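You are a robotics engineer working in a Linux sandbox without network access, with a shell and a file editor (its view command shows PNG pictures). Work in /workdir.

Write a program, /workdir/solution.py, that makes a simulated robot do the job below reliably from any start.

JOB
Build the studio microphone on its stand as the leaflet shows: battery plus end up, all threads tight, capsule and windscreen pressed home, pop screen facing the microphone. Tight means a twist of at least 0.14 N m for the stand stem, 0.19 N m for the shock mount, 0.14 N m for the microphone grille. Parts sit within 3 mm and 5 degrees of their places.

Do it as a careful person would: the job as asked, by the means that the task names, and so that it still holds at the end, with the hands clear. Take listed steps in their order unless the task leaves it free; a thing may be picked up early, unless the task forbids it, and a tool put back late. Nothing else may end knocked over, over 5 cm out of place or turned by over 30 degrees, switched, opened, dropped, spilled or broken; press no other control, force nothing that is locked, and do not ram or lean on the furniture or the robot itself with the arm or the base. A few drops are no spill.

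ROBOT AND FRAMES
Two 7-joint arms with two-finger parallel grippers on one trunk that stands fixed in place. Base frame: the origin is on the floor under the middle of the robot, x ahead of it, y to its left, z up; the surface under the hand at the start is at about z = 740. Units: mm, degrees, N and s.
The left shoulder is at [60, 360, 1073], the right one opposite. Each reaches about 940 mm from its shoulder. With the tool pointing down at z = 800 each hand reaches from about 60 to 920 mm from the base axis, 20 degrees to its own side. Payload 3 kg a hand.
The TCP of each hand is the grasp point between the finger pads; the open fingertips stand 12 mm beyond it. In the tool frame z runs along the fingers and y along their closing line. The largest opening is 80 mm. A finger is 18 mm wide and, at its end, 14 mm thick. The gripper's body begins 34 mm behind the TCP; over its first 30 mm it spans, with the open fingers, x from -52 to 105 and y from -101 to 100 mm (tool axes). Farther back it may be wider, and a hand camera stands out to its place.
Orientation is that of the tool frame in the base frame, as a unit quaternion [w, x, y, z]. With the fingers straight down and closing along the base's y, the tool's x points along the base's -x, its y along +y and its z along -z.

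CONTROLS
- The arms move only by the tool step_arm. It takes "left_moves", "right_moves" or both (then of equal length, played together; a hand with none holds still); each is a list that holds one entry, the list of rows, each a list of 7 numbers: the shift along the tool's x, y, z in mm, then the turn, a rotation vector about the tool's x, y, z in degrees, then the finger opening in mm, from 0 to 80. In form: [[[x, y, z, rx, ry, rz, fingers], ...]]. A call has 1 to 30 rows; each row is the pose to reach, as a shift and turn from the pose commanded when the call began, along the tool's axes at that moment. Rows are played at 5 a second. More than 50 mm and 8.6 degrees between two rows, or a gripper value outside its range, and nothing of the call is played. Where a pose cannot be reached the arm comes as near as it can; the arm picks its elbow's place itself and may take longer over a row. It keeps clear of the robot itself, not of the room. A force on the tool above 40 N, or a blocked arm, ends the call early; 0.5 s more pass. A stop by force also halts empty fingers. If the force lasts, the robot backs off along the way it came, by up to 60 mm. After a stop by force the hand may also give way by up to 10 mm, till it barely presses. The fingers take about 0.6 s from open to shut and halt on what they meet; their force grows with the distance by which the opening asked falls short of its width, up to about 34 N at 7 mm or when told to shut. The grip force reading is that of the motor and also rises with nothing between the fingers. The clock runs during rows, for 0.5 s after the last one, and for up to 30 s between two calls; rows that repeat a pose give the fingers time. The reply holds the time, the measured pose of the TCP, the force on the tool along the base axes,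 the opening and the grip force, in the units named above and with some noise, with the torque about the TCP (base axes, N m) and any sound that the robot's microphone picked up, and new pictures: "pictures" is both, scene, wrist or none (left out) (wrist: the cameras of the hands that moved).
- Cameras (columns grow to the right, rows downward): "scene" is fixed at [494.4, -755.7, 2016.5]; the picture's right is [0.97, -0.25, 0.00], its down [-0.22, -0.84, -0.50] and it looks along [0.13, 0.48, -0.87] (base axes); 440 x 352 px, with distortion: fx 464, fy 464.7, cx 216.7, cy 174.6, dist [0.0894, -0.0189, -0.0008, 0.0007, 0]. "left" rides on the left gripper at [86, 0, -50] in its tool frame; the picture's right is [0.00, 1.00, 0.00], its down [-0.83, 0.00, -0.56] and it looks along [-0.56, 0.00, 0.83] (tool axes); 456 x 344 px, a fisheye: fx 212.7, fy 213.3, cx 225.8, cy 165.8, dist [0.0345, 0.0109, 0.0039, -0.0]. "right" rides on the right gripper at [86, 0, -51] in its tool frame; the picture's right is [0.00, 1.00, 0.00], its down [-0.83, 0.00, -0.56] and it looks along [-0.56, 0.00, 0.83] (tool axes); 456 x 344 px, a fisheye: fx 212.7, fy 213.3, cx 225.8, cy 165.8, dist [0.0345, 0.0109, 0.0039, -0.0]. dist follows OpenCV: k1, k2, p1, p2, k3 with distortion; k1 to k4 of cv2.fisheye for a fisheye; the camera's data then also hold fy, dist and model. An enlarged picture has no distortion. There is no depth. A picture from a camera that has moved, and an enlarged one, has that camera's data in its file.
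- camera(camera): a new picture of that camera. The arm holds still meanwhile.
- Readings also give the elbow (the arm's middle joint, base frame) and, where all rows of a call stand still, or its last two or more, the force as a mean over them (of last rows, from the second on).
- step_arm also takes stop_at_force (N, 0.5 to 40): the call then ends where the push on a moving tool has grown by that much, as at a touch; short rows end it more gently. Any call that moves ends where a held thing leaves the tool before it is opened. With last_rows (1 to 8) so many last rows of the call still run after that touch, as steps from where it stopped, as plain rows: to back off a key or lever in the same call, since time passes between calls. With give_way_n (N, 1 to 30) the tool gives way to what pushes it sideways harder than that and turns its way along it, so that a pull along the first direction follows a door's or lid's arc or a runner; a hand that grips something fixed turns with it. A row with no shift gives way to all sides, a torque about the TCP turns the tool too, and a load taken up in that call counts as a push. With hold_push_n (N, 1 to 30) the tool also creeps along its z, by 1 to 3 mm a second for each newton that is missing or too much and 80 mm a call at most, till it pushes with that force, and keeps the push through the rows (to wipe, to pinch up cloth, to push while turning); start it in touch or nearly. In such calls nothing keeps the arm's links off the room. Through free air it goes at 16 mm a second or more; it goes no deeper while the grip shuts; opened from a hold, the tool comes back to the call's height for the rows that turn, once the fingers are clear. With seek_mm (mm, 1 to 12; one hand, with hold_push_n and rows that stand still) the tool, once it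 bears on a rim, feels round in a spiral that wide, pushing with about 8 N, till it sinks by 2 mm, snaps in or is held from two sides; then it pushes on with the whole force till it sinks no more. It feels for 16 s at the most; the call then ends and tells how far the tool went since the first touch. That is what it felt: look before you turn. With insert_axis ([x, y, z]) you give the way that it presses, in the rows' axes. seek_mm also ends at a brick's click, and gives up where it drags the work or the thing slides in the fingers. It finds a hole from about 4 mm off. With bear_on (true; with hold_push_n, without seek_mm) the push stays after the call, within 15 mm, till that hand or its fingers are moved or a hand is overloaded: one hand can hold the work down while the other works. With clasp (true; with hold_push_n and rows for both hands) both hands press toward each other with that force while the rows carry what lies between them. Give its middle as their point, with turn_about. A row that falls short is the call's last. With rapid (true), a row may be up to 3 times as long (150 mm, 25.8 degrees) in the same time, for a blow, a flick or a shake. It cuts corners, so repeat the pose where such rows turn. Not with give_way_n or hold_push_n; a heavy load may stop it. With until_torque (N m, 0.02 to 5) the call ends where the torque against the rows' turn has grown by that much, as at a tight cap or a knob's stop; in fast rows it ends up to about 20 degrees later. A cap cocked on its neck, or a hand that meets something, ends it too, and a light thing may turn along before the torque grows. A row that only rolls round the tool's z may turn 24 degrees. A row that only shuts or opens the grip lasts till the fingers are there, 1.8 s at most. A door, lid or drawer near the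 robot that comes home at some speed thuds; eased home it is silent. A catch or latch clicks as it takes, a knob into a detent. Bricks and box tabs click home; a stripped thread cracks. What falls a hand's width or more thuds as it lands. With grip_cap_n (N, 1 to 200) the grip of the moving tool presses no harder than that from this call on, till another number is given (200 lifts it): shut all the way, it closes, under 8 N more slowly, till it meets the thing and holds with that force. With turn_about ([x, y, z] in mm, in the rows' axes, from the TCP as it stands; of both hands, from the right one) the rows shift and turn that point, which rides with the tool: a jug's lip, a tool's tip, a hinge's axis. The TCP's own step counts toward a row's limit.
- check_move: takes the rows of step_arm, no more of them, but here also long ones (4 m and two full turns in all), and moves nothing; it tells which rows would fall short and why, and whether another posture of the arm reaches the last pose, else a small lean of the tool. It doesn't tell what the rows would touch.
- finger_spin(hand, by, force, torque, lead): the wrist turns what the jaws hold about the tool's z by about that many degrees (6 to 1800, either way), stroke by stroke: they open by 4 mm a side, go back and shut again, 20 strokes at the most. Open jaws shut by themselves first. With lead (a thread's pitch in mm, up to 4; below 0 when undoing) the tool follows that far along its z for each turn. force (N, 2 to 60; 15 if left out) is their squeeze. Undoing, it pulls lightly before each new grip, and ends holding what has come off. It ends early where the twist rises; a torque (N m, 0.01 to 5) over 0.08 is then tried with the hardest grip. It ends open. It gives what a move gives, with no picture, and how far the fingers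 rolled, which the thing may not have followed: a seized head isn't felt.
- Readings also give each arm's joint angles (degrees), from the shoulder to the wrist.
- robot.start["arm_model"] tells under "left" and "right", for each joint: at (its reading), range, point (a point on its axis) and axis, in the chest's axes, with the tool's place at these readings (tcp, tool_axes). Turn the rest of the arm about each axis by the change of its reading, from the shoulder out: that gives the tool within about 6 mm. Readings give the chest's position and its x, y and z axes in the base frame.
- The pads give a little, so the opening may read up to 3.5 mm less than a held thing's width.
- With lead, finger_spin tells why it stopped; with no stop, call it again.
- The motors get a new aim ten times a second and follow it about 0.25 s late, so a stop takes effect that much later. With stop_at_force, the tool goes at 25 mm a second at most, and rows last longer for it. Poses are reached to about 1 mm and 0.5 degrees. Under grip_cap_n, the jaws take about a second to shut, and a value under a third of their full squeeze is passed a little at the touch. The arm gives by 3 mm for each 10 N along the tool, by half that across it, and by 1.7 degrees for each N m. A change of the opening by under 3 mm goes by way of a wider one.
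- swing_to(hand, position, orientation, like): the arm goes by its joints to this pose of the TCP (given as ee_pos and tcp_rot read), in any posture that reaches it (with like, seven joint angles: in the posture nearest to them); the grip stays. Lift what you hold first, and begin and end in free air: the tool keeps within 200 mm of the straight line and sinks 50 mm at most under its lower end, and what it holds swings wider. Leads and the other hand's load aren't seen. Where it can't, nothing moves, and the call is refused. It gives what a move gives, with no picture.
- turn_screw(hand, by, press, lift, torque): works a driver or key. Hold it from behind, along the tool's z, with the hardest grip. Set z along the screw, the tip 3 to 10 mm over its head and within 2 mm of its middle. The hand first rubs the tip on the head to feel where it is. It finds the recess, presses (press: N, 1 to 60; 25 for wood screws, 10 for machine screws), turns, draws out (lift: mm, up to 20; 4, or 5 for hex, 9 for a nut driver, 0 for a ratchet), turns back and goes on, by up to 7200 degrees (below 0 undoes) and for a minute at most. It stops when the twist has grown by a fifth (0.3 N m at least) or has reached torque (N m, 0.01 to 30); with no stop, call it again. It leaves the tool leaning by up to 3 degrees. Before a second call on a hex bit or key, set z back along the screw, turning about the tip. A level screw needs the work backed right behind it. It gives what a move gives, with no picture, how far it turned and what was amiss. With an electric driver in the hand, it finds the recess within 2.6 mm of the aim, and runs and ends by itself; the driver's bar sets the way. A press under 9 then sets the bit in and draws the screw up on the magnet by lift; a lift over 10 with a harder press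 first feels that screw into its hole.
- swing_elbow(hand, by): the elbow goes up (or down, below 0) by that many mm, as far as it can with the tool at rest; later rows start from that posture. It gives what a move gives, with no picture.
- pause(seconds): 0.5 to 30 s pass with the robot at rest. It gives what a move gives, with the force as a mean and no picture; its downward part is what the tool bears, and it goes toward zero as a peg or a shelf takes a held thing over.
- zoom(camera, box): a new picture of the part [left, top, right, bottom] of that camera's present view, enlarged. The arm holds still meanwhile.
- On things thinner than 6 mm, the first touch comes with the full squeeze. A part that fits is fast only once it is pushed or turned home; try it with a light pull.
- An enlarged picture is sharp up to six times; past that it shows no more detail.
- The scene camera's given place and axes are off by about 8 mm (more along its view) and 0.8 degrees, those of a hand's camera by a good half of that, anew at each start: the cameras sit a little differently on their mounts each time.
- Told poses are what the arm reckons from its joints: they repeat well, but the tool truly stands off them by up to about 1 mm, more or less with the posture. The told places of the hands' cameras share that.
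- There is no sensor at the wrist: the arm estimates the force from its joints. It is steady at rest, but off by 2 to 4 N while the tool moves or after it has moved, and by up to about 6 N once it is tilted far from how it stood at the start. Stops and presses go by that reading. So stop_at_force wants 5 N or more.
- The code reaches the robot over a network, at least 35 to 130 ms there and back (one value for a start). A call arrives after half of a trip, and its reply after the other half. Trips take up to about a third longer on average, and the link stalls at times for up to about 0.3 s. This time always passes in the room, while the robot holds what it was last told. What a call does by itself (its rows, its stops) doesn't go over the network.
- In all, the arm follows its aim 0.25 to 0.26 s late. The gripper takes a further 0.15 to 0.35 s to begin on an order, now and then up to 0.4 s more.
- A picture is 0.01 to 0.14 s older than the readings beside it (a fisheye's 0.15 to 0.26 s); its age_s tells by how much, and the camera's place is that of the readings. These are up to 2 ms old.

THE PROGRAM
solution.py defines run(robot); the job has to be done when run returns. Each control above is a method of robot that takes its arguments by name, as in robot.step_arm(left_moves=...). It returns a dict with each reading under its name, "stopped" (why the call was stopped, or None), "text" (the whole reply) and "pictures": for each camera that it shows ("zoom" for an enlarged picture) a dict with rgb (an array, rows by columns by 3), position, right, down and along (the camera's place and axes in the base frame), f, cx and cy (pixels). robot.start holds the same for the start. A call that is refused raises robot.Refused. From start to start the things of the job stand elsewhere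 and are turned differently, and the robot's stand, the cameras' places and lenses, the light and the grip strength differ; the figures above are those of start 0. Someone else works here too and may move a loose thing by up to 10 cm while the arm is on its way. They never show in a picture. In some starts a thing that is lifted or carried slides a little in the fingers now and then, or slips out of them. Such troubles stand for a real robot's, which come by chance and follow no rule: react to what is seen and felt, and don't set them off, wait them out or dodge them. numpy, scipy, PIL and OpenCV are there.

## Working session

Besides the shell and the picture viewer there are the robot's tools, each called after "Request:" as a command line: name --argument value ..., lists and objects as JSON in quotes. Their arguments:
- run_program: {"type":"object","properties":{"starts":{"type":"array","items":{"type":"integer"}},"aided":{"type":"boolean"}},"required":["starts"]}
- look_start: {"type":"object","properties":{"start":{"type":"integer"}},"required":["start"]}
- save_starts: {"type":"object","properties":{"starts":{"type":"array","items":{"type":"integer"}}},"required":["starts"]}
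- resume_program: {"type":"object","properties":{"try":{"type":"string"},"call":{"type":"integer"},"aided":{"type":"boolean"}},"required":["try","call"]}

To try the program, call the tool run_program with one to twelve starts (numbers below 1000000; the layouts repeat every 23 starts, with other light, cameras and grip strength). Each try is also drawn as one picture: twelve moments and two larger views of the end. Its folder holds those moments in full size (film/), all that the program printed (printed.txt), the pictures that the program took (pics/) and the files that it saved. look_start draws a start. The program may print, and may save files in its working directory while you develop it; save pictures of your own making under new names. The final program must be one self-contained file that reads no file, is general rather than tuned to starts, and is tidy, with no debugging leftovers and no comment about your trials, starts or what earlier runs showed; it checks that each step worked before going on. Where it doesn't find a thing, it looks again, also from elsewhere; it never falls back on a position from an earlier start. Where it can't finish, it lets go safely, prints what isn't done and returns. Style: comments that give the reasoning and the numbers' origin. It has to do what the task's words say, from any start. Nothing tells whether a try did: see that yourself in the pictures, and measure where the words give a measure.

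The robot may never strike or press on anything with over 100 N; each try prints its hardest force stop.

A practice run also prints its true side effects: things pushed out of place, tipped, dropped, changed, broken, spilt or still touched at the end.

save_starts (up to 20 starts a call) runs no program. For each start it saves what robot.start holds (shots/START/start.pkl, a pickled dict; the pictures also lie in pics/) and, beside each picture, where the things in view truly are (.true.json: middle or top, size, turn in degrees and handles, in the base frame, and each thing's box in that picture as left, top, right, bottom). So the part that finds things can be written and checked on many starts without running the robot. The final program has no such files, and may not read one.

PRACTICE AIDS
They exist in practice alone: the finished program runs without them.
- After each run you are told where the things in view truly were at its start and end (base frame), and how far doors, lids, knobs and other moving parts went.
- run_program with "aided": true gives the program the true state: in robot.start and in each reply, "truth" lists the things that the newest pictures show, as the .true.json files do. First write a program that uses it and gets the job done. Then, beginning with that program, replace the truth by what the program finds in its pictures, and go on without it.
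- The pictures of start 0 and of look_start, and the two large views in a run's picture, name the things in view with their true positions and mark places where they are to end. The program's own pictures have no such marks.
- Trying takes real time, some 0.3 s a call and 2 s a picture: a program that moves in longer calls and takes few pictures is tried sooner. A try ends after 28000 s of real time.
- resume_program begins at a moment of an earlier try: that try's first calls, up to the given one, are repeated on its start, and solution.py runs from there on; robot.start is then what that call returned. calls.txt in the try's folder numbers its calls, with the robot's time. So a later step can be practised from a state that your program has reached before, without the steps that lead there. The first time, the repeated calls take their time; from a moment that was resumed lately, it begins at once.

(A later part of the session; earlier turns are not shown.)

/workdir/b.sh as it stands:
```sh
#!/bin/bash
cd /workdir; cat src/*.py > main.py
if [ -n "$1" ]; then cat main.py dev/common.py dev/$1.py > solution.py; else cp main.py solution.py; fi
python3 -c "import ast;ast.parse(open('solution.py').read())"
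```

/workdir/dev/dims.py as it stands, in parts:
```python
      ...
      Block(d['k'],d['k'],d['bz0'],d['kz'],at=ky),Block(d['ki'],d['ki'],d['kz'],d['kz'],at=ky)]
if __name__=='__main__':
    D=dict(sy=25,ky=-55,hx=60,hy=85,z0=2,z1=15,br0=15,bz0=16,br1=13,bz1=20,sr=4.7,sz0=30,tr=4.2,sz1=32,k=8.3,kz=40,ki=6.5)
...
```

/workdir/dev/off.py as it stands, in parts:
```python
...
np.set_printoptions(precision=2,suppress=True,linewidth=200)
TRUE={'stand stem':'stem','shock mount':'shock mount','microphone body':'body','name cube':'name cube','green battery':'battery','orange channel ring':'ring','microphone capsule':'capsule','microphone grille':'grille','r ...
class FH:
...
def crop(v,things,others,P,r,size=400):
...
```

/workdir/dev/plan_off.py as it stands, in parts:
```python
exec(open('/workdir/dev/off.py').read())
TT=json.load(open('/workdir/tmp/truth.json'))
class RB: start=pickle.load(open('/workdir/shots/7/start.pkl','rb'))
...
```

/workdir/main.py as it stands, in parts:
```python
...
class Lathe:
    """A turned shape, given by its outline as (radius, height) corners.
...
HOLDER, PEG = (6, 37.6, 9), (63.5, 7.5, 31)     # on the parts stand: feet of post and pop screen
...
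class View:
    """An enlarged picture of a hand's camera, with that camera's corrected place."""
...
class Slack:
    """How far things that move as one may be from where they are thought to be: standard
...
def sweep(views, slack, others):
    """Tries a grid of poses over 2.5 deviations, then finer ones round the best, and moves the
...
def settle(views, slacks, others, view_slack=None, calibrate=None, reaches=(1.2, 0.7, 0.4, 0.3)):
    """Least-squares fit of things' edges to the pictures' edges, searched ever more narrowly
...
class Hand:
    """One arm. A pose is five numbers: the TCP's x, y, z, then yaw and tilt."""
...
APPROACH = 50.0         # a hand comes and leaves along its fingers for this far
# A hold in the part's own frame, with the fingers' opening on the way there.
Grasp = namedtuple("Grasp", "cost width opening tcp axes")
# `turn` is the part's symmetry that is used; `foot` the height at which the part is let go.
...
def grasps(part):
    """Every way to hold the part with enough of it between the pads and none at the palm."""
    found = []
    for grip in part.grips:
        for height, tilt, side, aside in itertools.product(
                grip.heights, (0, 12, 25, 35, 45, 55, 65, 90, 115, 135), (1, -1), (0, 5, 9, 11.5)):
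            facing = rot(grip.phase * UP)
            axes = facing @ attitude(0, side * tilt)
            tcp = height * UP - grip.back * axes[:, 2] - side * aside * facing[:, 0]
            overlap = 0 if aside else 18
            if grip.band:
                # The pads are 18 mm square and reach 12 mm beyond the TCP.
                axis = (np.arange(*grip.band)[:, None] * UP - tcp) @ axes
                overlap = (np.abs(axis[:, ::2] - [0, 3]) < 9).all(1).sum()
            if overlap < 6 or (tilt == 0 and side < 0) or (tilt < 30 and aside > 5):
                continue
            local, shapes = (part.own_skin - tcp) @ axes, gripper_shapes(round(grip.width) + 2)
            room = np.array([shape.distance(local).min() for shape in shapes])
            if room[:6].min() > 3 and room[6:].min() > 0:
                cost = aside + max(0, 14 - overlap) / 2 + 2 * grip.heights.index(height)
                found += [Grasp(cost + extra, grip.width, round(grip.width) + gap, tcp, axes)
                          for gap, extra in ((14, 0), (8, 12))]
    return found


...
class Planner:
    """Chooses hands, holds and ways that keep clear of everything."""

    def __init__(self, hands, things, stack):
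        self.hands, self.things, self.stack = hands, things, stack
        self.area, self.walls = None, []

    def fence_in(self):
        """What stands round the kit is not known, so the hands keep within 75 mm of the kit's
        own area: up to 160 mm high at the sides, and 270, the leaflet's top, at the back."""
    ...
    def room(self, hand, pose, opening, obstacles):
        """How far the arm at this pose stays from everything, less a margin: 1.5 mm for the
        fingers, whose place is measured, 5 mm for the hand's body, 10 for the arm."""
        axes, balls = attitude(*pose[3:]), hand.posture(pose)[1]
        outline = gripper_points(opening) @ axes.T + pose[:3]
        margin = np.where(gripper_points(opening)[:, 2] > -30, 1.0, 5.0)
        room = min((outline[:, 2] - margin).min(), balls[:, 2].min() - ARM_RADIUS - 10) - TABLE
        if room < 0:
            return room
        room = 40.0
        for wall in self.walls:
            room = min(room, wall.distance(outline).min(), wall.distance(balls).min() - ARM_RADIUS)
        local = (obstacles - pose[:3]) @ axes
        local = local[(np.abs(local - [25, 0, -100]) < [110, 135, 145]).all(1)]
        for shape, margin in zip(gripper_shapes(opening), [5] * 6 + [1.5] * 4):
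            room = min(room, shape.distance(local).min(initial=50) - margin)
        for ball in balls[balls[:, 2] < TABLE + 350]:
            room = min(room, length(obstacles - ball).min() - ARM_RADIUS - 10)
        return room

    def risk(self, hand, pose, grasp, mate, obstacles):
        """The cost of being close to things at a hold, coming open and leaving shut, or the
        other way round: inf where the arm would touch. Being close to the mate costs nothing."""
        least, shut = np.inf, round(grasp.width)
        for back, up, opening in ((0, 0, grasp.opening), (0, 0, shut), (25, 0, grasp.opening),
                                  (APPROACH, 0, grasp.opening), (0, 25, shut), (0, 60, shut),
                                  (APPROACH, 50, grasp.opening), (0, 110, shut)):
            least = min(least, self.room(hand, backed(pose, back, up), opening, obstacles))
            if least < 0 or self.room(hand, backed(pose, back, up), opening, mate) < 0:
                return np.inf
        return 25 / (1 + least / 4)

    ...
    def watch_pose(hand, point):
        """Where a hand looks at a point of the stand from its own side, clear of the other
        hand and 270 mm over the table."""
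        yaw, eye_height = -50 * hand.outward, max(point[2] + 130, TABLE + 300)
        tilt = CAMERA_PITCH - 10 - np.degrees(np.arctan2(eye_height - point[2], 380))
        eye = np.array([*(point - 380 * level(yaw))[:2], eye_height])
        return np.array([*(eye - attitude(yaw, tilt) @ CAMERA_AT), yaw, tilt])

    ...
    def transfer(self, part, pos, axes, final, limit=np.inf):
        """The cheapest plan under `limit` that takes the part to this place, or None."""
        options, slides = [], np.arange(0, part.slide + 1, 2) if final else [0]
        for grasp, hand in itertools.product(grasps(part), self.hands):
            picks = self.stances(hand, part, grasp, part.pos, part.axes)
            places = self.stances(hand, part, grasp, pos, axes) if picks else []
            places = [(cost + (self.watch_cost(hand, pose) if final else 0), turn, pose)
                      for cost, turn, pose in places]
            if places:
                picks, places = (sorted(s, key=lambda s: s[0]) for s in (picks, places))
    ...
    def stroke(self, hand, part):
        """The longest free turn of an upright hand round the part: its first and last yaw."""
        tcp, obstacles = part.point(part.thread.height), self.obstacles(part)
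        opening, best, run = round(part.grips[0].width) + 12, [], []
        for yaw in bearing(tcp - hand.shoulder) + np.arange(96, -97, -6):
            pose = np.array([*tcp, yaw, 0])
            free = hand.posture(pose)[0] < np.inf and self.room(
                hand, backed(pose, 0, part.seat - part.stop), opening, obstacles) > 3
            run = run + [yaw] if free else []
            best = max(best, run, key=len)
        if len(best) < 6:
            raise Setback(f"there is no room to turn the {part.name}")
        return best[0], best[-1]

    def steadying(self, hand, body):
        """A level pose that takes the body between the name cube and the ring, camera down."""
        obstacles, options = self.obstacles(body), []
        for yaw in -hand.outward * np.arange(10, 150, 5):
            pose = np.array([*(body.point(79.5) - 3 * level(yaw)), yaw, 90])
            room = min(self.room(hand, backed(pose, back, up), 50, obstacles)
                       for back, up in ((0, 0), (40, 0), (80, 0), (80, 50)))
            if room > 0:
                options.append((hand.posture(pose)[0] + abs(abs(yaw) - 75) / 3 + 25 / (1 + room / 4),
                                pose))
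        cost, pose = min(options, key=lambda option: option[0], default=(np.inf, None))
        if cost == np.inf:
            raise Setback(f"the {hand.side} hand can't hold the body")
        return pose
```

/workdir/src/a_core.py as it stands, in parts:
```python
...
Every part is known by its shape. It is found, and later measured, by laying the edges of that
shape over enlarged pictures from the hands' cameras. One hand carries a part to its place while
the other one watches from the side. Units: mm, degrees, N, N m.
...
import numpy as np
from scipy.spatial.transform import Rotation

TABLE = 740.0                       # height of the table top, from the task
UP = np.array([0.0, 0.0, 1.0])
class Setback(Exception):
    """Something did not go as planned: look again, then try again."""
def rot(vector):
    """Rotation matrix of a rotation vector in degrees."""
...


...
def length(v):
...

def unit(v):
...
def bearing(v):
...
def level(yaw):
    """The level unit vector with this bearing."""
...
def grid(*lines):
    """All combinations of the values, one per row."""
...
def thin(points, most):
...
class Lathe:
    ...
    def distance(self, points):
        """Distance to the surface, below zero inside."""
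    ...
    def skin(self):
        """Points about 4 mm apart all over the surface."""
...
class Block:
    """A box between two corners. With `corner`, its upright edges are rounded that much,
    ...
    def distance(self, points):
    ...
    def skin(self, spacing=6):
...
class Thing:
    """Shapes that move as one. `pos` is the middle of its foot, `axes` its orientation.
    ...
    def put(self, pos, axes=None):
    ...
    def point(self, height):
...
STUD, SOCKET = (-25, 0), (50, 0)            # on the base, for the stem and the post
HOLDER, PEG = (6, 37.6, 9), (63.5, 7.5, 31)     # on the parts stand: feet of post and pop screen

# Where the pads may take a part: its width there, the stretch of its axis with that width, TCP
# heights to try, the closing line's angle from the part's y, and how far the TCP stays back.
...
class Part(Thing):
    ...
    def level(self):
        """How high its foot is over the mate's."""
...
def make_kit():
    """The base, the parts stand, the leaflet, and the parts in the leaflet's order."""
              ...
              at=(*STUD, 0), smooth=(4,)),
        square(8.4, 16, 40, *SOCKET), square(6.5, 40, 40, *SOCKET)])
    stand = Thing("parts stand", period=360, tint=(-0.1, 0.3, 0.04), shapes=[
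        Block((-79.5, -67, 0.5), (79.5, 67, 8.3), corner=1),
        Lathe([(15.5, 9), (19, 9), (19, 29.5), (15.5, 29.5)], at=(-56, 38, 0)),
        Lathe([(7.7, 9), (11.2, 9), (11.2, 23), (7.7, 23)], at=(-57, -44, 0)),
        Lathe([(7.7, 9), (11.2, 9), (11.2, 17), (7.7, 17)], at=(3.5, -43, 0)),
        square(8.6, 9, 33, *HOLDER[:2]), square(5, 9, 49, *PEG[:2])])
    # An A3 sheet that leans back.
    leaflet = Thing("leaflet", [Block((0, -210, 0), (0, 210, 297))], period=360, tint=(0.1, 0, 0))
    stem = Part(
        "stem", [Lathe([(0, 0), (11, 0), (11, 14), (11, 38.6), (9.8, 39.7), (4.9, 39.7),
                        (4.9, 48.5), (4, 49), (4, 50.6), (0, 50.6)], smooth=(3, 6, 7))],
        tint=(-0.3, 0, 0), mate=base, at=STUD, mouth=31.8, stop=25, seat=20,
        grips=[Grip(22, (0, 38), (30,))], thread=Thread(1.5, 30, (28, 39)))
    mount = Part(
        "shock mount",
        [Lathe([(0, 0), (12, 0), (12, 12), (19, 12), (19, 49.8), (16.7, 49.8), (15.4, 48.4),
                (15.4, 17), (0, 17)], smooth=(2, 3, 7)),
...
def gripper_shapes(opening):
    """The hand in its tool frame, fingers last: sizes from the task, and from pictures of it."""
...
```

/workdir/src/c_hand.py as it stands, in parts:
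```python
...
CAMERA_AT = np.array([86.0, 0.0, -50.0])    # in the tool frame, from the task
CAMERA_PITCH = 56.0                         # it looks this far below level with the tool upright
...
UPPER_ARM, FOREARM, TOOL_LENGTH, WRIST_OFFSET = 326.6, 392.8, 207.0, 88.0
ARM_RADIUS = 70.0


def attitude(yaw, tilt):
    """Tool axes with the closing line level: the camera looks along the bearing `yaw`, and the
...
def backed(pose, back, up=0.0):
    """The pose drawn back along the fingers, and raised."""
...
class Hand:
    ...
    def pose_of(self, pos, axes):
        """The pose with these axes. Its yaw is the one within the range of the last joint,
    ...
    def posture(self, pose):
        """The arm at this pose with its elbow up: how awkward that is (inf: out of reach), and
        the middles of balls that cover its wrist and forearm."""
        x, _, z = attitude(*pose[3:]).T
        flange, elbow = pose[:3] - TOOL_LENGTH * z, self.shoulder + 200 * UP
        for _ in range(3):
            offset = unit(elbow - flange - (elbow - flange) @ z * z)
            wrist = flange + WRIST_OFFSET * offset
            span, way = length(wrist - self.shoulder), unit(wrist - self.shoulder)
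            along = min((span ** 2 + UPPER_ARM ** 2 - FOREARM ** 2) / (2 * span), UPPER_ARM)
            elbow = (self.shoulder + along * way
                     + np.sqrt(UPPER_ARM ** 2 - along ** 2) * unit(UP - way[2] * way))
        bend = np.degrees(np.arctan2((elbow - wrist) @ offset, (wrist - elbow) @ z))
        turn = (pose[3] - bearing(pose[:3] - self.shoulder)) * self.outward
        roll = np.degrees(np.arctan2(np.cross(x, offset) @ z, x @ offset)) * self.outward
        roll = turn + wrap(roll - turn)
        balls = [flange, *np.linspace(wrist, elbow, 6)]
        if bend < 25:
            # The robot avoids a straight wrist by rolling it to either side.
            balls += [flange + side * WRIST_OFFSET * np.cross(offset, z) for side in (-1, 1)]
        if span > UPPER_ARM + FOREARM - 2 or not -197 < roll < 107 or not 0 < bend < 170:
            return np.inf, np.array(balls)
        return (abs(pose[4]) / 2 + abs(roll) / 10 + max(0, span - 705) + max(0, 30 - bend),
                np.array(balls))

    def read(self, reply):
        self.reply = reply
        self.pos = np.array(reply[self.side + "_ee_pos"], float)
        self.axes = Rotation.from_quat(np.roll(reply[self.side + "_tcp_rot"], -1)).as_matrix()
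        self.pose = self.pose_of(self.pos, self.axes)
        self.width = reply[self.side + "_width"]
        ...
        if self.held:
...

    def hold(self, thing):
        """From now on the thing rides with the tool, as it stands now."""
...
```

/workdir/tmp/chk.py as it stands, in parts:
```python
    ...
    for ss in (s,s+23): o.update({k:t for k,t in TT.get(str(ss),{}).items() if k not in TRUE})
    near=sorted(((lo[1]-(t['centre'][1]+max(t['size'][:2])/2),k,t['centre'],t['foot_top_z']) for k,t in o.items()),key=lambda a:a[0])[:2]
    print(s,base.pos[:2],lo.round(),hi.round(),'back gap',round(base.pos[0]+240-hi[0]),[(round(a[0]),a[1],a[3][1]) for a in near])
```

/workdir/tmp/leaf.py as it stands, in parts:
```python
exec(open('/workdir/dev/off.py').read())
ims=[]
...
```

View /workdir/tmp/m.jpg

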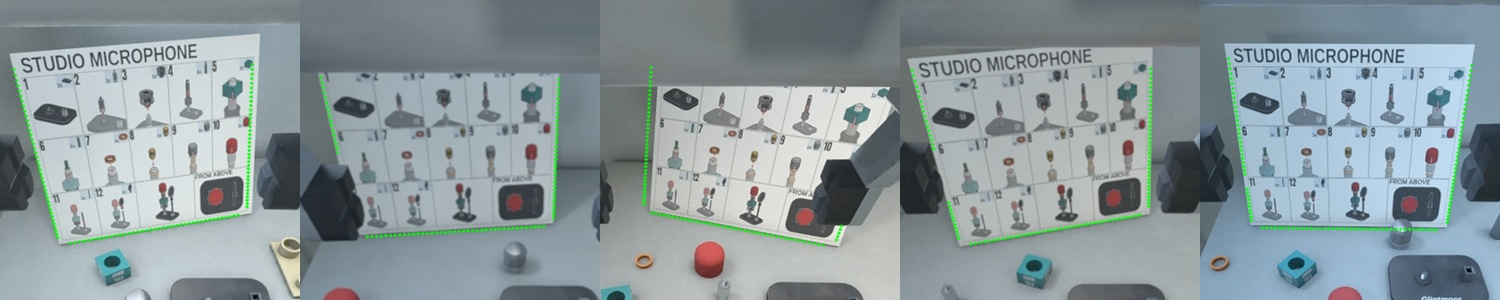

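```bash
cd /workdir; python3 - <<'E'
p='src/a_core.py'; s=open(p).read()
s=s.replace('''    # An A3 sheet that leans back.
    leaflet = Thing("leaflet", [Block((0, -210, 0), (0, 210, 297))], period=360, tint=(0.1, 0, 0))
''','''    leaflet = Thing("leaflet", [Block((0, -210, 0), (0, 210, 303))])
''')
s=s.replace('''# Where the pads may take a part''','''LEAFLET_LEAN = 30

# Where the pads may take a part''').replace("(63.5, 7.5, 31)     # on the parts stand: feet of post and pop screen\n\nLEAF","(63.5, 7.5, 31)     # on the parts stand: feet of post and pop screen\nLEAF")
open(p,'w').write(s)
p='src/c_hand.py'; s=open(p).read()
s=s.replace("ARM_RADIUS = 70.0\n","")
a=s.index('        balls = [flange, *np.linspace'); b=s.index('    def read(self')
s=s[:a]+'''        balls, side = [(*(pose[:3] - back * z), 52) for back in (165, 245)], np.cross(offset, z)
        # The robot avoids a straight wrist by rolling it to either side.
        for way in (offset, side, -side)[:3 if bend < 25 else 1]:
            # The forearm bulges out beside the wrist, on the right with either arm.
            wrist, bulge = flange + WRIST_OFFSET * way, 80 * np.cross(way, z)
            balls += [(*wrist, 60), (*(wrist + bulge), 52),
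                      (*(wrist + bulge + (elbow - wrist) / 4), 38),
                      *((*point, 65) for point in np.linspace(wrist, elbow, 5)[2:])]
        if span > UPPER_ARM + FOREARM - 2 or not -197 < roll < 107 or not 0 < bend < 170:
            return np.inf, np.array(balls)
        return (abs(pose[4]) / 2 + abs(roll) / 10 + max(0, span - 705) + max(0, 30 - bend),
                np.array(balls))

'''+s[b:]
s=s.replace("the middles of balls that cover its wrist and forearm.","balls that cover its wrist and forearm, each as x, y, z and radius.")
open(p,'w').write(s)
E
cat > src/d_plan.py <<'E'
# ---------------------------------------------------------------- planning

APPROACH = 50.0         # a hand comes and leaves along its fingers for this far
# A hold in the part's own frame, with the fingers' opening on the way there.
Grasp = namedtuple("Grasp", "cost width opening tcp axes")
# A hand's pose for a hold. It uses the part's symmetry `turn`, and stays `lift` too high.
Stance = namedtuple("Stance", "cost pose turn lift", defaults=(None, 0, 0))
Plan = namedtuple("Plan", "cost hand grasp pick place")


@functools.cache
def grasps(part):
    """Every way to hold the part with enough of it between the pads and none at the palm."""
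    found, tilts = [], (0, 10, 18, 26, 34, 42, 48, 56, 65, 90, 115, 135)
    for grip in part.grips:
        for height, tilt, side, aside in itertools.product(grip.heights, tilts, (1, -1),
                                                           (0, 5, 9, 11.5)):
            facing = rot(grip.phase * UP)
            axes = facing @ attitude(0, side * tilt)
            tcp = height * UP - grip.back * axes[:, 2] - side * aside * facing[:, 0]
            overlap = 0 if aside else 18
            if grip.band:
                # The pads are 18 mm square and reach 12 mm beyond the TCP.
                axis = (np.arange(*grip.band)[:, None] * UP - tcp) @ axes
                overlap = (np.abs(axis[:, ::2] - [0, 3]) < 9).all(1).sum()
            if overlap < 6 or (tilt == 0 and side < 0) or (tilt < 30 and aside > 5):
                continue
            local, shapes = (part.own_skin - tcp) @ axes, gripper_shapes(round(grip.width) + 2)
            room = np.array([shape.distance(local).min() for shape in shapes])
            if room[:6].min() > 3 and room[6:].min() > 0:
                cost = aside + max(0, 14 - overlap) / 2 + 2 * grip.heights.index(height)
                found += [Grasp(cost + extra, grip.width, round(grip.width) + gap, tcp, axes)
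                          for gap, extra in ((14, 0), (8, 12))]
    return found


@functools.cache
def gripper_points(opening):
    return np.vstack([shape.skin(40) for shape in gripper_shapes(opening)])


class Planner:
    """Chooses hands, holds and ways that keep clear of everything."""

    def __init__(self, hands, things, parts):
        self.hands, self.things, self.parts = hands, things, parts
        self.area, self.walls = None, []

    def fence_in(self):
        """What stands beside the kit is not known, so the hands keep within 90 mm of the kit's
        own area, unless they are 160 mm over the table."""
        spread = np.vstack([thing.skin()[:, :2] for thing in self.things
                            if thing.pos is not None and thing.tint])
        self.area = low, high = spread.min(0), spread.max(0)
        self.walls = [Block((low[0], high[1] + 90, 0), (1300, 1200, TABLE + 160)),
                      Block((low[0], -1200, 0), (1300, low[1] - 90, TABLE + 160))]

    def obstacles(self, *but):
        return np.vstack([thing.skin() for thing in self.things
                          if thing not in but and thing.pos is not None])

    def room(self, hand, pose, opening, obstacles):
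        """How far the arm at this pose stays from everything, less a margin: 1.5 mm for the
        fingers, whose place is measured, 5 mm for the hand's body, 10 for the arm."""
        axes, balls = attitude(*pose[3:]), hand.posture(pose)[1]
        outline = gripper_points(opening) @ axes.T + pose[:3]
        margin = np.where(gripper_points(opening)[:, 2] > -30, 1.0, 5.0)
        room = min((outline[:, 2] - margin).min(), (balls[:, 2] - balls[:, 3]).min() - 10) - TABLE
        if room < 0:
            return room
        room = 40.0
        for wall in self.walls:
            # A wall is only a guess, so it is given a wide berth where that is possible.
            room = min(room, wall.distance(outline).min() / 4,
                       (wall.distance(balls[:, :3]) - balls[:, 3]).min() / 4)
        local = (obstacles - pose[:3]) @ axes
        local = local[(np.abs(local - [25, 0, -100]) < [110, 135, 145]).all(1)]
        for shape, margin in zip(gripper_shapes(opening), [5] * 6 + [1.5] * 4):
            room = min(room, shape.distance(local).min(initial=50) - margin)
        for *middle, radius in balls[balls[:, 2] < TABLE + 350]:
            room = min(room, length(obstacles - middle).min() - radius - 10)
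        return room

    def risk(self, hand, pose, grasp, mate, obstacles):
        """The cost of being close to things at a hold, coming open and leaving shut, or the
        other way round: inf where the arm would touch. Being close to the mate costs nothing."""
        least, shut = np.inf, round(grasp.width)
        for back, up, opening in ((0, 0, grasp.opening), (0, 0, shut), (25, 0, grasp.opening),
                                  (APPROACH, 0, grasp.opening), (0, 25, shut), (0, 60, shut),
                                  (APPROACH, 50, grasp.opening), (0, 110, shut)):
            least = min(least, self.room(hand, backed(pose, back, up), opening, obstacles))
            if least < 0 or self.room(hand, backed(pose, back, up), opening, mate) < 0:
                return np.inf
        return 25 / (1 + least / 4)

    @staticmethod
    def watch_pose(hand, point):
        """Where a hand looks at a point of the stand from its own side, clear of the other
        hand and 270 mm over the table."""
        yaw, eye_height = -50 * hand.outward, max(point[2] + 130, TABLE + 300)
        tilt = CAMERA_PITCH - 10 - np.degrees(np.arctan2(eye_height - point[2], 380))
        eye = np.array([*(point - 380 * level(yaw))[:2], eye_height])
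        return np.array([*(eye - attitude(yaw, tilt) @ CAMERA_AT), yaw, tilt])

    def stances(self, hand, part, grasp, pos, axes, watched=False):
        """The reachable stances for this hold on the part at this place, cheapest first."""
        found = []
        for turn in np.arange(0, 360, part.period or 15):
            turned = axes @ rot(turn * UP)
            tool = turned @ grasp.axes
            if abs(tool[2, 1]) > 0.1 or tool[2, 2] > -0.3:
                continue
            pose = hand.pose_of(pos + turned @ grasp.tcp, tool)
            cost, balls = hand.posture(pose)
            if watched and cost < np.inf:
                # Two cameras measure best when they look square to each other, and a camera
                # that is tipped forward sees only the top of what its hand holds.
                watch = self.watch_pose(hand.other, pose[:3])
                cost += 25 * abs(level(pose[3]) @ level(watch[3])) + (90 if pose[4] < -1 else 0)
                cost += np.inf if length(balls[:, :3] - watch[:3]).min() < 230 else 0
            if cost < np.inf:
                found.append(Stance(cost, pose, turn))
        return sorted(found, key=lambda stance: stance.cost)

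    def safest(self, hand, part, grasp, stances, limit=np.inf, slide=0):
        """The stance that is cheapest with its risk, if under `limit`; else one without a pose."""
        best = Stance(np.inf)
        around = stances and stances[0].cost < limit and (
            part.mate.skin(), self.obstacles(part, part.mate))
        for cost, pose, turn, _ in stances:
            if cost >= min(limit, best.cost):
                break
            for lift in range(0, slide + 1, 2):
                total = cost + lift / 2 + self.risk(hand, backed(pose, 0, lift), grasp, *around)
                if total < min(limit, best.cost):
                    best = Stance(total, backed(pose, 0, lift), turn, lift)
                if total < np.inf:
                    break
        return best

    def transfer(self, part, pos, axes, limit=np.inf, final=False):
        """The cheapest plan under `limit` that takes the part to this place, or None."""
        options, best = [], None
        for grasp, hand in itertools.product(grasps(part), self.hands):
            picks = self.stances(hand, part, grasp, part.pos, part.axes)
            places = picks and self.stances(hand, part, grasp, pos, axes, final)
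            if places:
                options.append((grasp.cost + picks[0].cost + places[0].cost,
                                hand, grasp, picks, places))
        for least, hand, grasp, picks, places in sorted(options, key=lambda option: option[0]):
            if least >= limit:
                break
            pick = self.safest(hand, part, grasp, picks, limit - grasp.cost - places[0].cost)
            if pick.pose is not None:
                place = self.safest(hand, part, grasp, places, limit - grasp.cost - pick.cost,
                                    part.slide if final else 0)
                if place.pose is not None:
                    limit = grasp.cost + pick.cost + place.cost
                    best = Plan(limit, hand, grasp, pick, place)
        return best

    def direct(self, part, limit=np.inf):
        """The plan that takes the part to its place once the earlier parts are in theirs."""
        earlier = [(p, p.pos, p.axes) for p in self.parts[:self.parts.index(part)]]
        for other, _, _ in earlier:
            other.put(*other.place(other.seat))
        plan = self.transfer(part, *part.place(part.stop), limit, final=True)
        for other, pos, axes in earlier:
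            other.pos, other.axes = pos, axes
        return plan

    def rests(self, part):
        """Poses of the part on the table, well away from other things and near both arms."""
        low, high = self.area
        spots = grid(np.arange(low[0] + 30, high[0], 15), np.arange(low[1], high[1], 15), [TABLE])
        free = cKDTree(self.obstacles(part)[:, :2]).query(spots[:, :2])[0]
        near = np.sort([length((spots - hand.shoulder)[:, :2]) for hand in self.hands], axis=0)
        merit = np.minimum(free, 100) - np.maximum(near[1] - 740, 0) / 4 - np.abs(near[0] - 620) / 8
        merit[free < part.size + 15] = -np.inf
        for _ in range(8):
            spot = spots[merit.argmax()]
            if merit.max() == -np.inf:
                return
            merit[length(spots - spot) < 70] = -np.inf
            yield spot, np.eye(3)
            offset, tipped = part.rest(90)
            for hand in self.hands:
                # A lying part is best picked up with its foot away from the arm.
                facing = rot((bearing(spot - hand.shoulder) + 180) * UP)
                yield spot + facing @ offset, facing @ tipped

    def detour(self, part, limit):
        """A plan that only moves the part to a spot from where it can be taken better, if both
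        moves together cost less than `limit`. Returns it with the part's pose there."""
        now, best = (part.pos, part.axes), None
        if limit < 60 or not self.transfer(part, *now, limit):
            return None
        for count, rest in enumerate(list(self.rests(part))):
            if best and count % 3 == 0 and limit < 200:
                break
            first = self.transfer(part, *rest, limit - 30)
            if first:
                part.put(*rest)
                second = self.direct(part, limit - first.cost)
                part.put(*now)
                if second:
                    limit, best = first.cost + second.cost, (first, rest)
        return best

    def skyline(self, but):
        """How high things reach over each square of 10 mm. Loose things count as 100 mm wider,
        since someone may have moved them that far."""
        tops = np.full((140, 240), TABLE, np.float32)
        for points, berth in [*((thing.skin(), 10 if thing.tint else 3) for thing in self.things
                                if thing.pos is not None and thing is not but),
                              *((wall.skin(10), 0) for wall in self.walls)]:
            layer = np.zeros_like(tops)
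            np.maximum.at(layer, self.squares(points), points[:, 2])
            disc = cv2.getStructuringElement(cv2.MORPH_ELLIPSE, (2 * berth + 3,) * 2)
            tops = np.maximum(tops, cv2.dilate(layer, disc))
        return tops

    @staticmethod
    def squares(points):
        return tuple(np.clip(points[:, :2] // 10 + [0, 120], 0, [139, 239]).astype(int).T)

    def route(self, hand, goal):
        """Poses that go up, across and down until they are over the goal, 20 mm over everything.
        A load is kept as low as it can be."""
        way, tops = goal - hand.pose, self.skyline(hand.held)
        path = np.linspace(hand.pose, goal, int(max(length(way[:2]) / 30, length(way[3:]) / 7)) + 2)
        points = gripper_points(round(hand.width))
        if hand.held:
            load = thin(hand.held.own_skin, 150) @ hand.held_axes.T + hand.held_at
            points = np.vstack([points, load])
        underside, needed = unit(grid([-1, 0, 1], [-1, 0, 1], [-0.6])), []
        for pose in path:
            balls = hand.posture(pose)[1]
            arm = np.vstack([points @ attitude(*pose[3:]).T + pose[:3],
                             *(ball[:3] + ball[3] * underside for ball in balls)])
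            needed.append(pose[2] + 20 + (tops[self.squares(arm)] - arm[:, 2]).max())
        if not hand.held:
            needed = np.maximum(np.add(needed, 10), path[:, 2])
        needed = np.r_[max(needed[0], hand.pos[2]), needed, max(needed[-1], goal[2])]
        # One rise and one descent, each a step early or late, since the arm cuts corners.
        path[:, 2] = np.minimum(np.maximum.accumulate(needed)[2:],
                                np.maximum.accumulate(needed[::-1])[::-1][:-2])
        return path

    def stroke(self, hand, part):
        """The longest free turn of an upright hand round the part: its first and last yaw."""
        tcp, obstacles = part.point(part.thread.height), self.obstacles(part)
        opening, best, run = round(part.grips[0].width) + 12, [], []
        for yaw in bearing(tcp - hand.shoulder) + np.arange(96, -97, -6):
            pose = np.array([*tcp, yaw, 0])
            free = hand.posture(pose)[0] < np.inf and self.room(
                hand, backed(pose, 0, part.seat - part.level), opening, obstacles) > 3
            run = run + [yaw] if free else []
            best = max(best, run, key=len)
        if len(best) < 6:
            raise Setback(f"there is no room to turn the {part.name}")
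        return best[0], best[-1]

    def steadying(self, hand, body):
        """A level pose that takes the body between the name cube and the ring, camera down."""
        obstacles, options = self.obstacles(body), []
        for yaw, short in itertools.product(-hand.outward * np.arange(10, 150, 5), (3, 5, 7)):
            pose = np.array([*(body.point(79.5) - short * level(yaw)), yaw, 90])
            room = min(self.room(hand, backed(pose, back, up), 50, obstacles)
                       for back, up in ((0, 0), (40, 0), (80, 0), (80, 50)))
            if room > 0:
                options.append((hand.posture(pose)[0] + abs(abs(yaw) - 75) / 3 + 3 * short
                                + 25 / (1 + room / 4), pose))
        cost, pose = min(options, key=lambda option: option[0], default=(np.inf, None))
        if cost == np.inf:
            raise Setback(f"the {hand.side} hand can't hold the body")
        return pose


E
sed -i 's/^from scipy.spatial.transform import Rotation/from scipy.spatial import cKDTree\nfrom scipy.spatial.transform import Rotation/' src/a_core.py
./b.sh
cat > tmp/leaf_all.py <<'E'
exec(open('/workdir/dev/off.py').read())
TT=json.load(open('/workdir/tmp/truth.json')); out={}; ims=[]
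for s in range(23):
    st=pickle.load(open('shots/%d/start.pkl'%s,'rb')); p=dict(st['pictures']['scene'])
    K=np.array([[p['f'],0,p['cx']],[0,p['fy'],p['cy']],[0,0,1]]); p['rgb']=cv2.undistort(p['rgb'],K,np.array(p['dist']))
    v=View(p,FH('s',np.zeros(6)),[])
    base,stand,leaf,parts=make_kit()
    t=TT[str(s)].get('microphone stand base') or TT[str(s+23)]['microphone stand base']
    base.put([*t['centre'][:2],740],rot(t['yaw']*UP))
    sl=Slack([base],(14,14,0)); sweep([v],sl,[]); v.shift=-sl.change[:3]; sh=v.shift.copy(); res=[]
    for y in base.pos[1]+np.array([0,100,200]):
        leaf.put([970,y,TABLE],rot([0,30,0]))
        for k in (1,.25): sweep([v],Slack([leaf],(40*k,40*k,0),(0,0,6*k)),[])
        sup,=settle([v],[Slack([leaf],(3,3,0),(0,0,1))],[],reaches=(8,5)); res.append((sup,leaf.pos,leaf.axes,leaf.yaw))
    r=max(res,key=lambda r:r[0]); leaf.put(r[1],r[2]); out[s]=[*r[1][:2],r[3]]; print(s,sh.round(),round(r[0],2),np.round(out[s]),end=' | ')
    ims.append(crop(v,[leaf],[],leaf.middle,330,190))
json.dump(out,open('tmp/leaf.json','w'))
ims.append(ims[0]*0); cv2.imwrite('tmp/m.jpg',np.vstack([np.hstack(ims[i:i+8]) for i in (0,8,16)]))
E
python3 tmp/leaf_all.py
```

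```text
0 [ 6. 33. -0.] 1.0 [945. -23.  14.] | 1 [-11. -25.  -0.] 0.81 [943. 115.   4.] | 2 [  3. -18.  -0.] 1.0 [953. 194.  10.] | 3 [ 5.  7. -0.] 0.98 [1027.  242.    5.] | 4 [-10. -24.  -0.] 0.74 [961. 162.  -1.] | 5 [-8. 27. -0.] 0.7 [971.  56. -12.] | 6 [-6. -3. -0.] 0.73 [1007.   48.   -6.] | 7 [-2. 13. -0.] 0.78 [996. 159.  -1.] | 8 [-6.  8. -0.] 0.94 [927. 184. -11.] | 9 [-0.  4. -0.] 0.83 [924. 120.   3.] | 10 [10. -3. -0.] 1.0 [963. 180.  15.] | 11 [  5. -22.  -0.] 0.85 [949. 178.  -1.] | 12 [-6. 11. -0.] 1.0 [965. 121.  13.] | 13 [-14.  -6.  -0.] 0.77 [973. 146. -13.] | 14 [ 11. -24.  -0.] 1.0 [1021.  101.   -1.] | 15 [-9. -3. -0.] 0.77 [936. 312.   3.] | 16 [18. -7. -0.] 0.98 [902. 183.  -3.] | 17 [-23.  35.  -0.] 0.62 [986. 169.   4.] | 18 [-18.  -9.  -0.] 1.0 [959.  94.  -2.] | 19 [ 1. 17. -0.] 1.0 [1008.  185.   -1.] | 20 [  5. -24.  -0.] 0.72 [962. 240. -12.] | 21 [14.  5. -0.] 1.0 [911. 243.  -3.] | 22 [ 8. 15. -0.] 0.95 [1002.  126.   -7.] | 
```

View /workdir/tmp/m.jpg

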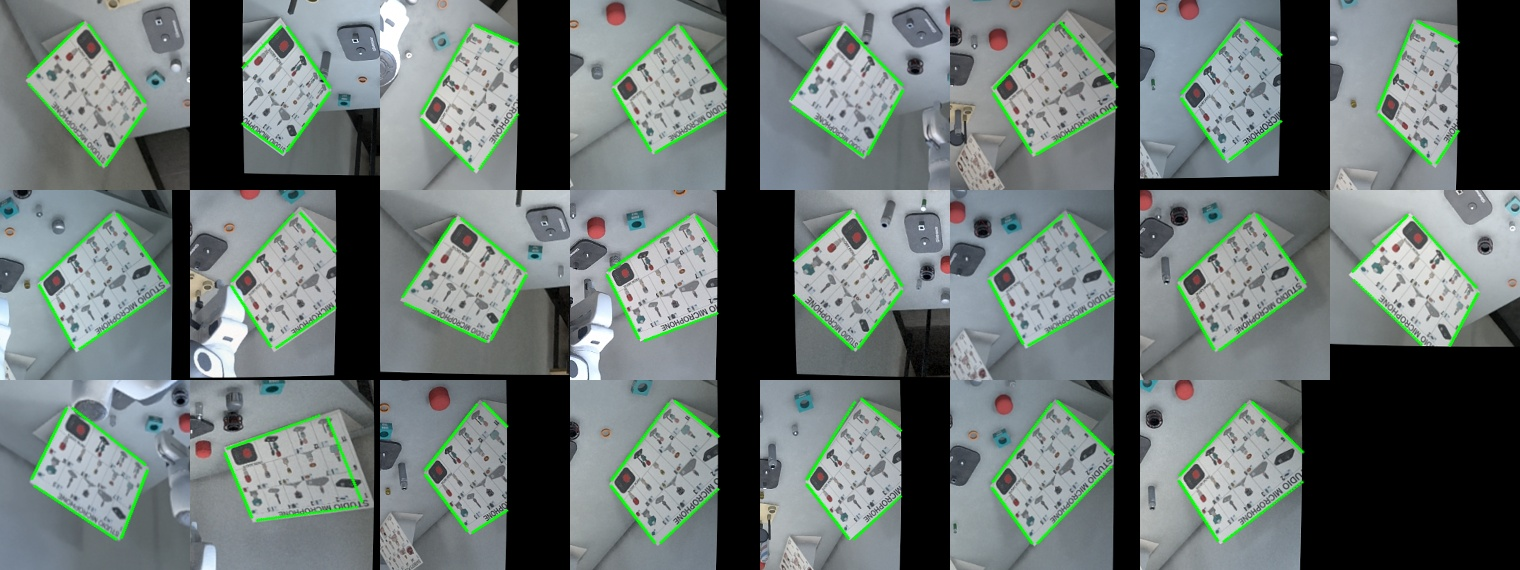

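```bash
cd /workdir; python3 - <<'E'
import json
d=json.load(open('tmp/leaf.json')); d['5']=[957,98,-15]; d['17']=[975,210,2]; d['0']=[957,-27,14]; d['11']=[942,185,-1]; json.dump(d,open('tmp/leaf.json','w'))
E
cat > dev/plan_off.py <<'E'
exec(open('/workdir/dev/off.py').read())
TT=json.load(open('/workdir/tmp/truth.json')); LF=json.load(open('/workdir/tmp/leaf.json'))
class RB: start=pickle.load(open('/workdir/shots/7/start.pkl','rb'))
def world(s):
    L,R=Hand(RB,'left'),Hand(RB,'right'); L.other,R.other=R,L
    base,stand,leaf,parts=make_kit(); O=[base,stand,leaf,*parts]; N={t.name:t for t in O}
    for ss in (s,s+23):
        for k,t in TT.get(str(ss),{}).items():
            if k in TRUE: N[TRUE[k]].put([*t['centre'][:2],t['foot_top_z'][0]],rot(t['yaw']*UP))
    if stand.pos is None and parts[9].pos is not None: stand.put(parts[9].pos-parts[9].axes@HOLDER,parts[9].axes)
    x,y,yaw=LF[str(s)]; leaf.put([x,y,740],rot(yaw*UP)@rot([0,30,0]))
    P=Planner((L,R),O,parts); P.fence_in()
    P.foreign=np.vstack([Lathe([(0,0),(r,0),(r,h),(0,h)],at=base.pos+[dx,dy,0]).skin() for dx,dy,r,h in((40,-500,25,150),(-60,-540,30,18),(45,-590,19,118))])
    return P,base,stand,parts
def ps(P,p):
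    w=P.walls; P.walls=[]; f=min(P.room(p.hand,backed(st.pose,b),p.grasp.opening,P.foreign) for st in (p.pick,p.place) for b in (0,50)); P.walls=w
    return '%s %3.0f pick y%.0f t%.0f  place y%.0f t%.0f  tcp %s op %d lift %d'%(p.hand.side[0],p.cost,*p.pick.pose[3:],*p.place.pose[3:],p.grasp.tcp.round().astype(int)[::2],p.grasp.opening-p.grasp.width,p.place.lift)+(' FOREIGN %.0f'%f if f<25 else '')
if __name__=='__main__':
  for s in map(int,sys.argv[1:]):
    P,base,stand,parts=world(s); print('== layout',s,base.pos,[t.name for t in parts if t.pos is None]); t0=time.time()
    awkward=[p for p in parts if p.pos is not None and not P.direct(p)]; print('  awkward',[p.name for p in awkward],'%.0fs'%(time.time()-t0))
    for part in parts:
        t0=time.time()
        for a in list(awkward):
            d=P.detour(a,np.inf)
            if d: print('  EARLY',a.name,a.pos,'->',d[1][0].round(),'lean %.0f'%np.degrees(np.arccos(d[1][1][2,2])),ps(P,d[0]),'%.0fs'%(time.time()-t0)); a.put(*d[1]); awkward.remove(a)
        if part in awkward: awkward.remove(part)
        if part.pos is not None:
            p=P.direct(part); d=p and P.detour(part,p.cost-70)
            if d: print('  RELAY',part.name,part.pos,'->',d[1][0].round(),ps(P,d[0]),'instead of',ps(P,p)); part.put(*d[1]); p=P.direct(part)
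            if p: print('  %-11s'%part.name,ps(P,p),'D%.0f'%length((part.pos-p.hand.shoulder)[:2]),'%.0fs'%(time.time()-t0),flush=True)
            else: print('  FAIL',part.name,part.pos,'%.0fs'%(time.time()-t0),flush=True)
        part.put(*part.place(part.stop))
        if part.thread:
            h=min(P.hands,key=lambda h:length(part.pos-h.shoulder))
            try: print('     arc',h.side[0],np.round(P.stroke(h,part)),P.steadying(h.other,parts[2]).round() if part.name=='grille' else '')
            except Setback as e: print('  FAIL',e)
        part.put(*part.place(part.seat))
E
export OMP_NUM_THREADS=1 OPENBLAS_NUM_THREADS=1
nohup python3 dev/plan_off.py 1 3 8 9 11 14 0 2 4 5 6 > tmp/p1.txt 2>&1 &
nohup python3 dev/plan_off.py 7 10 12 13 15 16 17 18 19 20 21 22 > tmp/p2.txt 2>&1 &
sleep 5; echo started
```

```text
started
```

```bash
cd /workdir; grep -l "survey.pkl" dev/*.py tmp/*.py; cat dev/e17.py; echo ------; cat dev/exp.py | sed -n 1,54p | cut -c1-220; echo -----; cat dev/e13.py | cut -c1-260; cat tmp/p1.txt
```

```text
dev/e17.py
tmp/s.py
def run(robot):
    robot=Count(robot); w=setup(robot); L,R,T=w.L,w.R,w.T
    tr={}
    def note(h):
        for t in h.robot.camera(camera=h.side).get('truth') or []: tr[t['name']]=t
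    for t in robot.start['truth']: tr[t['name']]=t
    def far(h): h.move(np.array([*h.pos[:2],max(h.pos[2],1050),h.yaw,h.tilt]),np.array([400,540*h.outward,1080,0,0]))
    far(L); far(R); views=[]
    for h,ys in((L,(540,360,180,0)),(R,(-360,-180,0))):
        for y in ys:
            h.move(np.array([560,y,1100,0,0]),rest=2); views.append(h.zoom(np.array([700,y,740.]),250))
        note(h); b=tr['microphone stand base']; T['base'].put([*b['centre'][:2],740],np.eye(3))
        b=T['base']; p0=b.pos.copy(); d=(p0-h.shoulder)*[1,1,0]; az=bearing(d); D=np.linalg.norm(d); vs=[]; pos=[]
        for back_,yaw,tilt in ((130,0,25),(60,0,0),(60,-80,0),(60,-160,0)):
            p=h.shoulder+level(az)*min(D-back_,780); h.move(np.array([*p[:2],935,az+yaw*h.outward,tilt]),rest=2)
            v=h.zoom(b.point(15),100); b.put(p0); s=Slack(b,(5,5,3)); sweep([v],s,[]); settle([v],[s],[]); vs.append(v); pos.append(b.pos)
        b.put([*np.mean(pos,0)[:2],740])
        for v,p in zip(vs,pos): v.shift=b.pos-p
        sup=settle(vs,[Slack(b,(3,3,0),(0,0,1))],[],[.3]*len(vs),h,reaches=(1.2,1.2,.7,.4,.3))
        open('cal.txt','a').write(str((h.side,h.mount.round(2),b.pos.round(2),round(b.yaw,2),np.round(sup,2)))+'\n')
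        views+=vs; far(h)
    pickle.dump({'views':[(v.hand.side,dict(rgb=v.rgb,f=v.f,cx=v.centre[0],cy=v.centre[1],position=v.told_eye,right=v.told_axes[:,0],down=v.told_axes[:,1],along=v.told_axes[:,2]),[(g.pos,g.axes) for g in v.grippers]) for v in views],'mount':{'left':L.mount,'right':R.mount},'truth':tr},open('survey.pkl','wb'))
------
class W: pass
def setup(robot,cal=True):
    w=W(); w.robot=robot
    w.L,w.R=Hand(robot,'left'),Hand(robot,'right'); w.L.other,w.R.other=w.R,w.L
    w.T={n:Thing(n,s) for n,s in SHAPES.items()}
    return w
def from_truth(w,tr):
    for t in tr:
        n=TRUE.get(t['name'])
        if n: w.T[n].put([*t['centre'][:2],t['foot_top_z'][0]],rot((t['yaw']+(90 if n=='base' else 0))*UP))
def park(h): 
    h.move(np.array([*h.pos[:2],max(h.pos[2],1000),h.yaw,h.tilt]),np.array([450,380*h.outward,1050,0,0]))
def calibrate(w,h):
    b=w.T['base']; views=[]; pos=[]; p0=b.pos.copy()
    for dx,yaw,tilt in ((-40,0,0),(-40,-80,0),(-40,-160,0),(-110,0,25)):
        h.move(np.array([*(p0+[dx,40*h.outward,190]),yaw*h.outward,tilt]),rest=2)
        v=h.zoom(b.point(15),100); b.put(p0); s=Slack(b,(5,5,3)); sweep([v],s,[]); settle([v],[s],[]); views.append(v); pos.append(b.pos)
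    b.put([*np.mean(pos,0)[:2],740])
    for v,p in zip(views,pos): v.shift=b.pos-p
    sup=settle(views,[Slack(b,(3,3,0),(0,0,1))],[],[.3]*len(views),h,reaches=(1.2,1.2,.7,.4,.3))
    print(h.side,h.mount.round(2),b.pos.round(2),round(b.yaw,2),np.round(sup,2))
def look(h,P,yaw,pitch,dist):
    d=level(yaw)*np.cos(np.radians(pitch))-UP*np.sin(np.radians(pitch)); tilt=max(0,56-pitch-10)
    return np.array([*(P-dist*d-attitude(yaw,tilt)@CAMERA_AT),yaw,tilt])
def pick(w,h,n,height,yaw,tilt,width,cap=200,back=60):
    t=w.T[n]; O=list(w.T.values())
    g=np.array([*t.point(height),yaw,tilt]); pre=g-[*(attitude(yaw,tilt)[:,2]*back),0,0]
    h.grip=min(80,width+16)
    top=max(930,h.pos[2])
    h.move(np.array([*h.pos[:2],top,h.yaw,h.tilt]),np.array([*pre[:2],max(930,pre[2]),yaw,tilt]),pre,rest=2)
    v=h.zoom(t.point(t.height/2),np.hypot(t.radius,t.height/2)+8); s=Slack(t,(2,2,.4)); p0=t.pos.copy(); sweep([v],s,O); sup=settle([v],[s],O)
    print(n,'seen',t.pos.round(2),(t.pos-p0).round(2),np.round(sup,2)); draw([v],[t],O,n)
    g=np.array([*t.point(height),yaw,tilt]); h.move(g,step=15,rest=1); h.move(g,rest=1); show(h,'at')
    h.fingers(0,grip_cap_n=cap); show(h,'shut'); h.hold(t)
    h.move(h.pose+[0,0,60,0,0],step=15); show(h,'lifted')
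def measure(w,h,t,tg,mate,obs=True,tag=''):
    """mate: point where part's foot is to meet the target"""
    O=list(w.T.values()); mid=t.point(t.height*.3); rad=max(np.hypot(t.radius,t.height*.6)+10,35)
    vs=[h.zoom(mid,rad)]+([h.other.zoom(mid,rad)] if obs else [])
    p0,a0,q0=t.pos.copy(),t.axes.copy(),tg.pos.copy()
    for views in ([vs[:1],vs] if obs else [vs]):
        t.put(p0,a0); tg.put(q0)
        axes=rot(h.yaw*UP)
        s1=Slack(t,(1,.5,1),(.3,1,0),axes,h.pos); s2=Slack(tg,(.7,.7,.4))
        sup=settle(views,[s1,s2],O,[0,1.2][:len(views)],reaches=(2,1.2,.7,.4,.3))
        print(tag,len(views),'held',s1.change.round(2)[:5],'target',s2.change.round(2)[:3],'off',(t.pos-tg.pos-tg.axes@mate).round(2),np.round(sup,2),views[-1].shift.round(1))
    draw(vs,[t,tg],O,tag); h.hold(t)
    return tg.pos+tg.axes@mate-t.pos
def exact(h,pose):
    for i in range(3):
        h.move(pose,rest=1)
        e=h.pose-pose
        if np.abs(e[:2]).max()<.15: break
    print('  exact',i,e.round(2))
-----
def run(robot):
    w=load(robot,'021_start7/ck_capsule_done.pkl'); L,R,T=w.L,w.R,w.T
    L.move(np.array([739,100,1030,0,0]),rest=2)
    def raw(rows):
        L.call('step_arm',left_moves=[[[*map(float,r),0,0,0,L.grip] for r in rows]]); return L.pos.copy()
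    def seq(tag,rows,n=6):
        p0=L.pos.copy(); out=[]
        for i in range(n):
            p=raw(rows); d=(p-p0)@L.axes-(i+1)*np.array(rows[-1]); out.append('(%.1f %.1f %.1f)'%tuple(d))
        print(tag,*out)
    seq('still',[[0,0,0]]*2,3)
    seq('x.3',[[.3,0,0]]*2,8)
    seq('hop0',[[0,0,-3],[0,0,0],[0,0,0]])
    seq('hop.5',[[.5,0,-3],[.5,0,0],[.5,0,0]])
    seq('hop-.5y',[[0,-.5,-3],[0,-.5,0],[0,-.5,0]])
    seq('hop10',[[0,0,-10],[0,0,0],[0,0,0]],4)
    seq('hop10.5',[[.5,0,-10],[.5,0,0],[.5,0,0]])
    seq('down4',[[0,0,1],[0,0,2],[0,0,3],[0,0,4]],5)
    seq('up4',[[0,0,-4]],5)
    seq('down4f',[[0,0,4]],5)
    seq('rest8',[[0,0,0]]*8,2)
```

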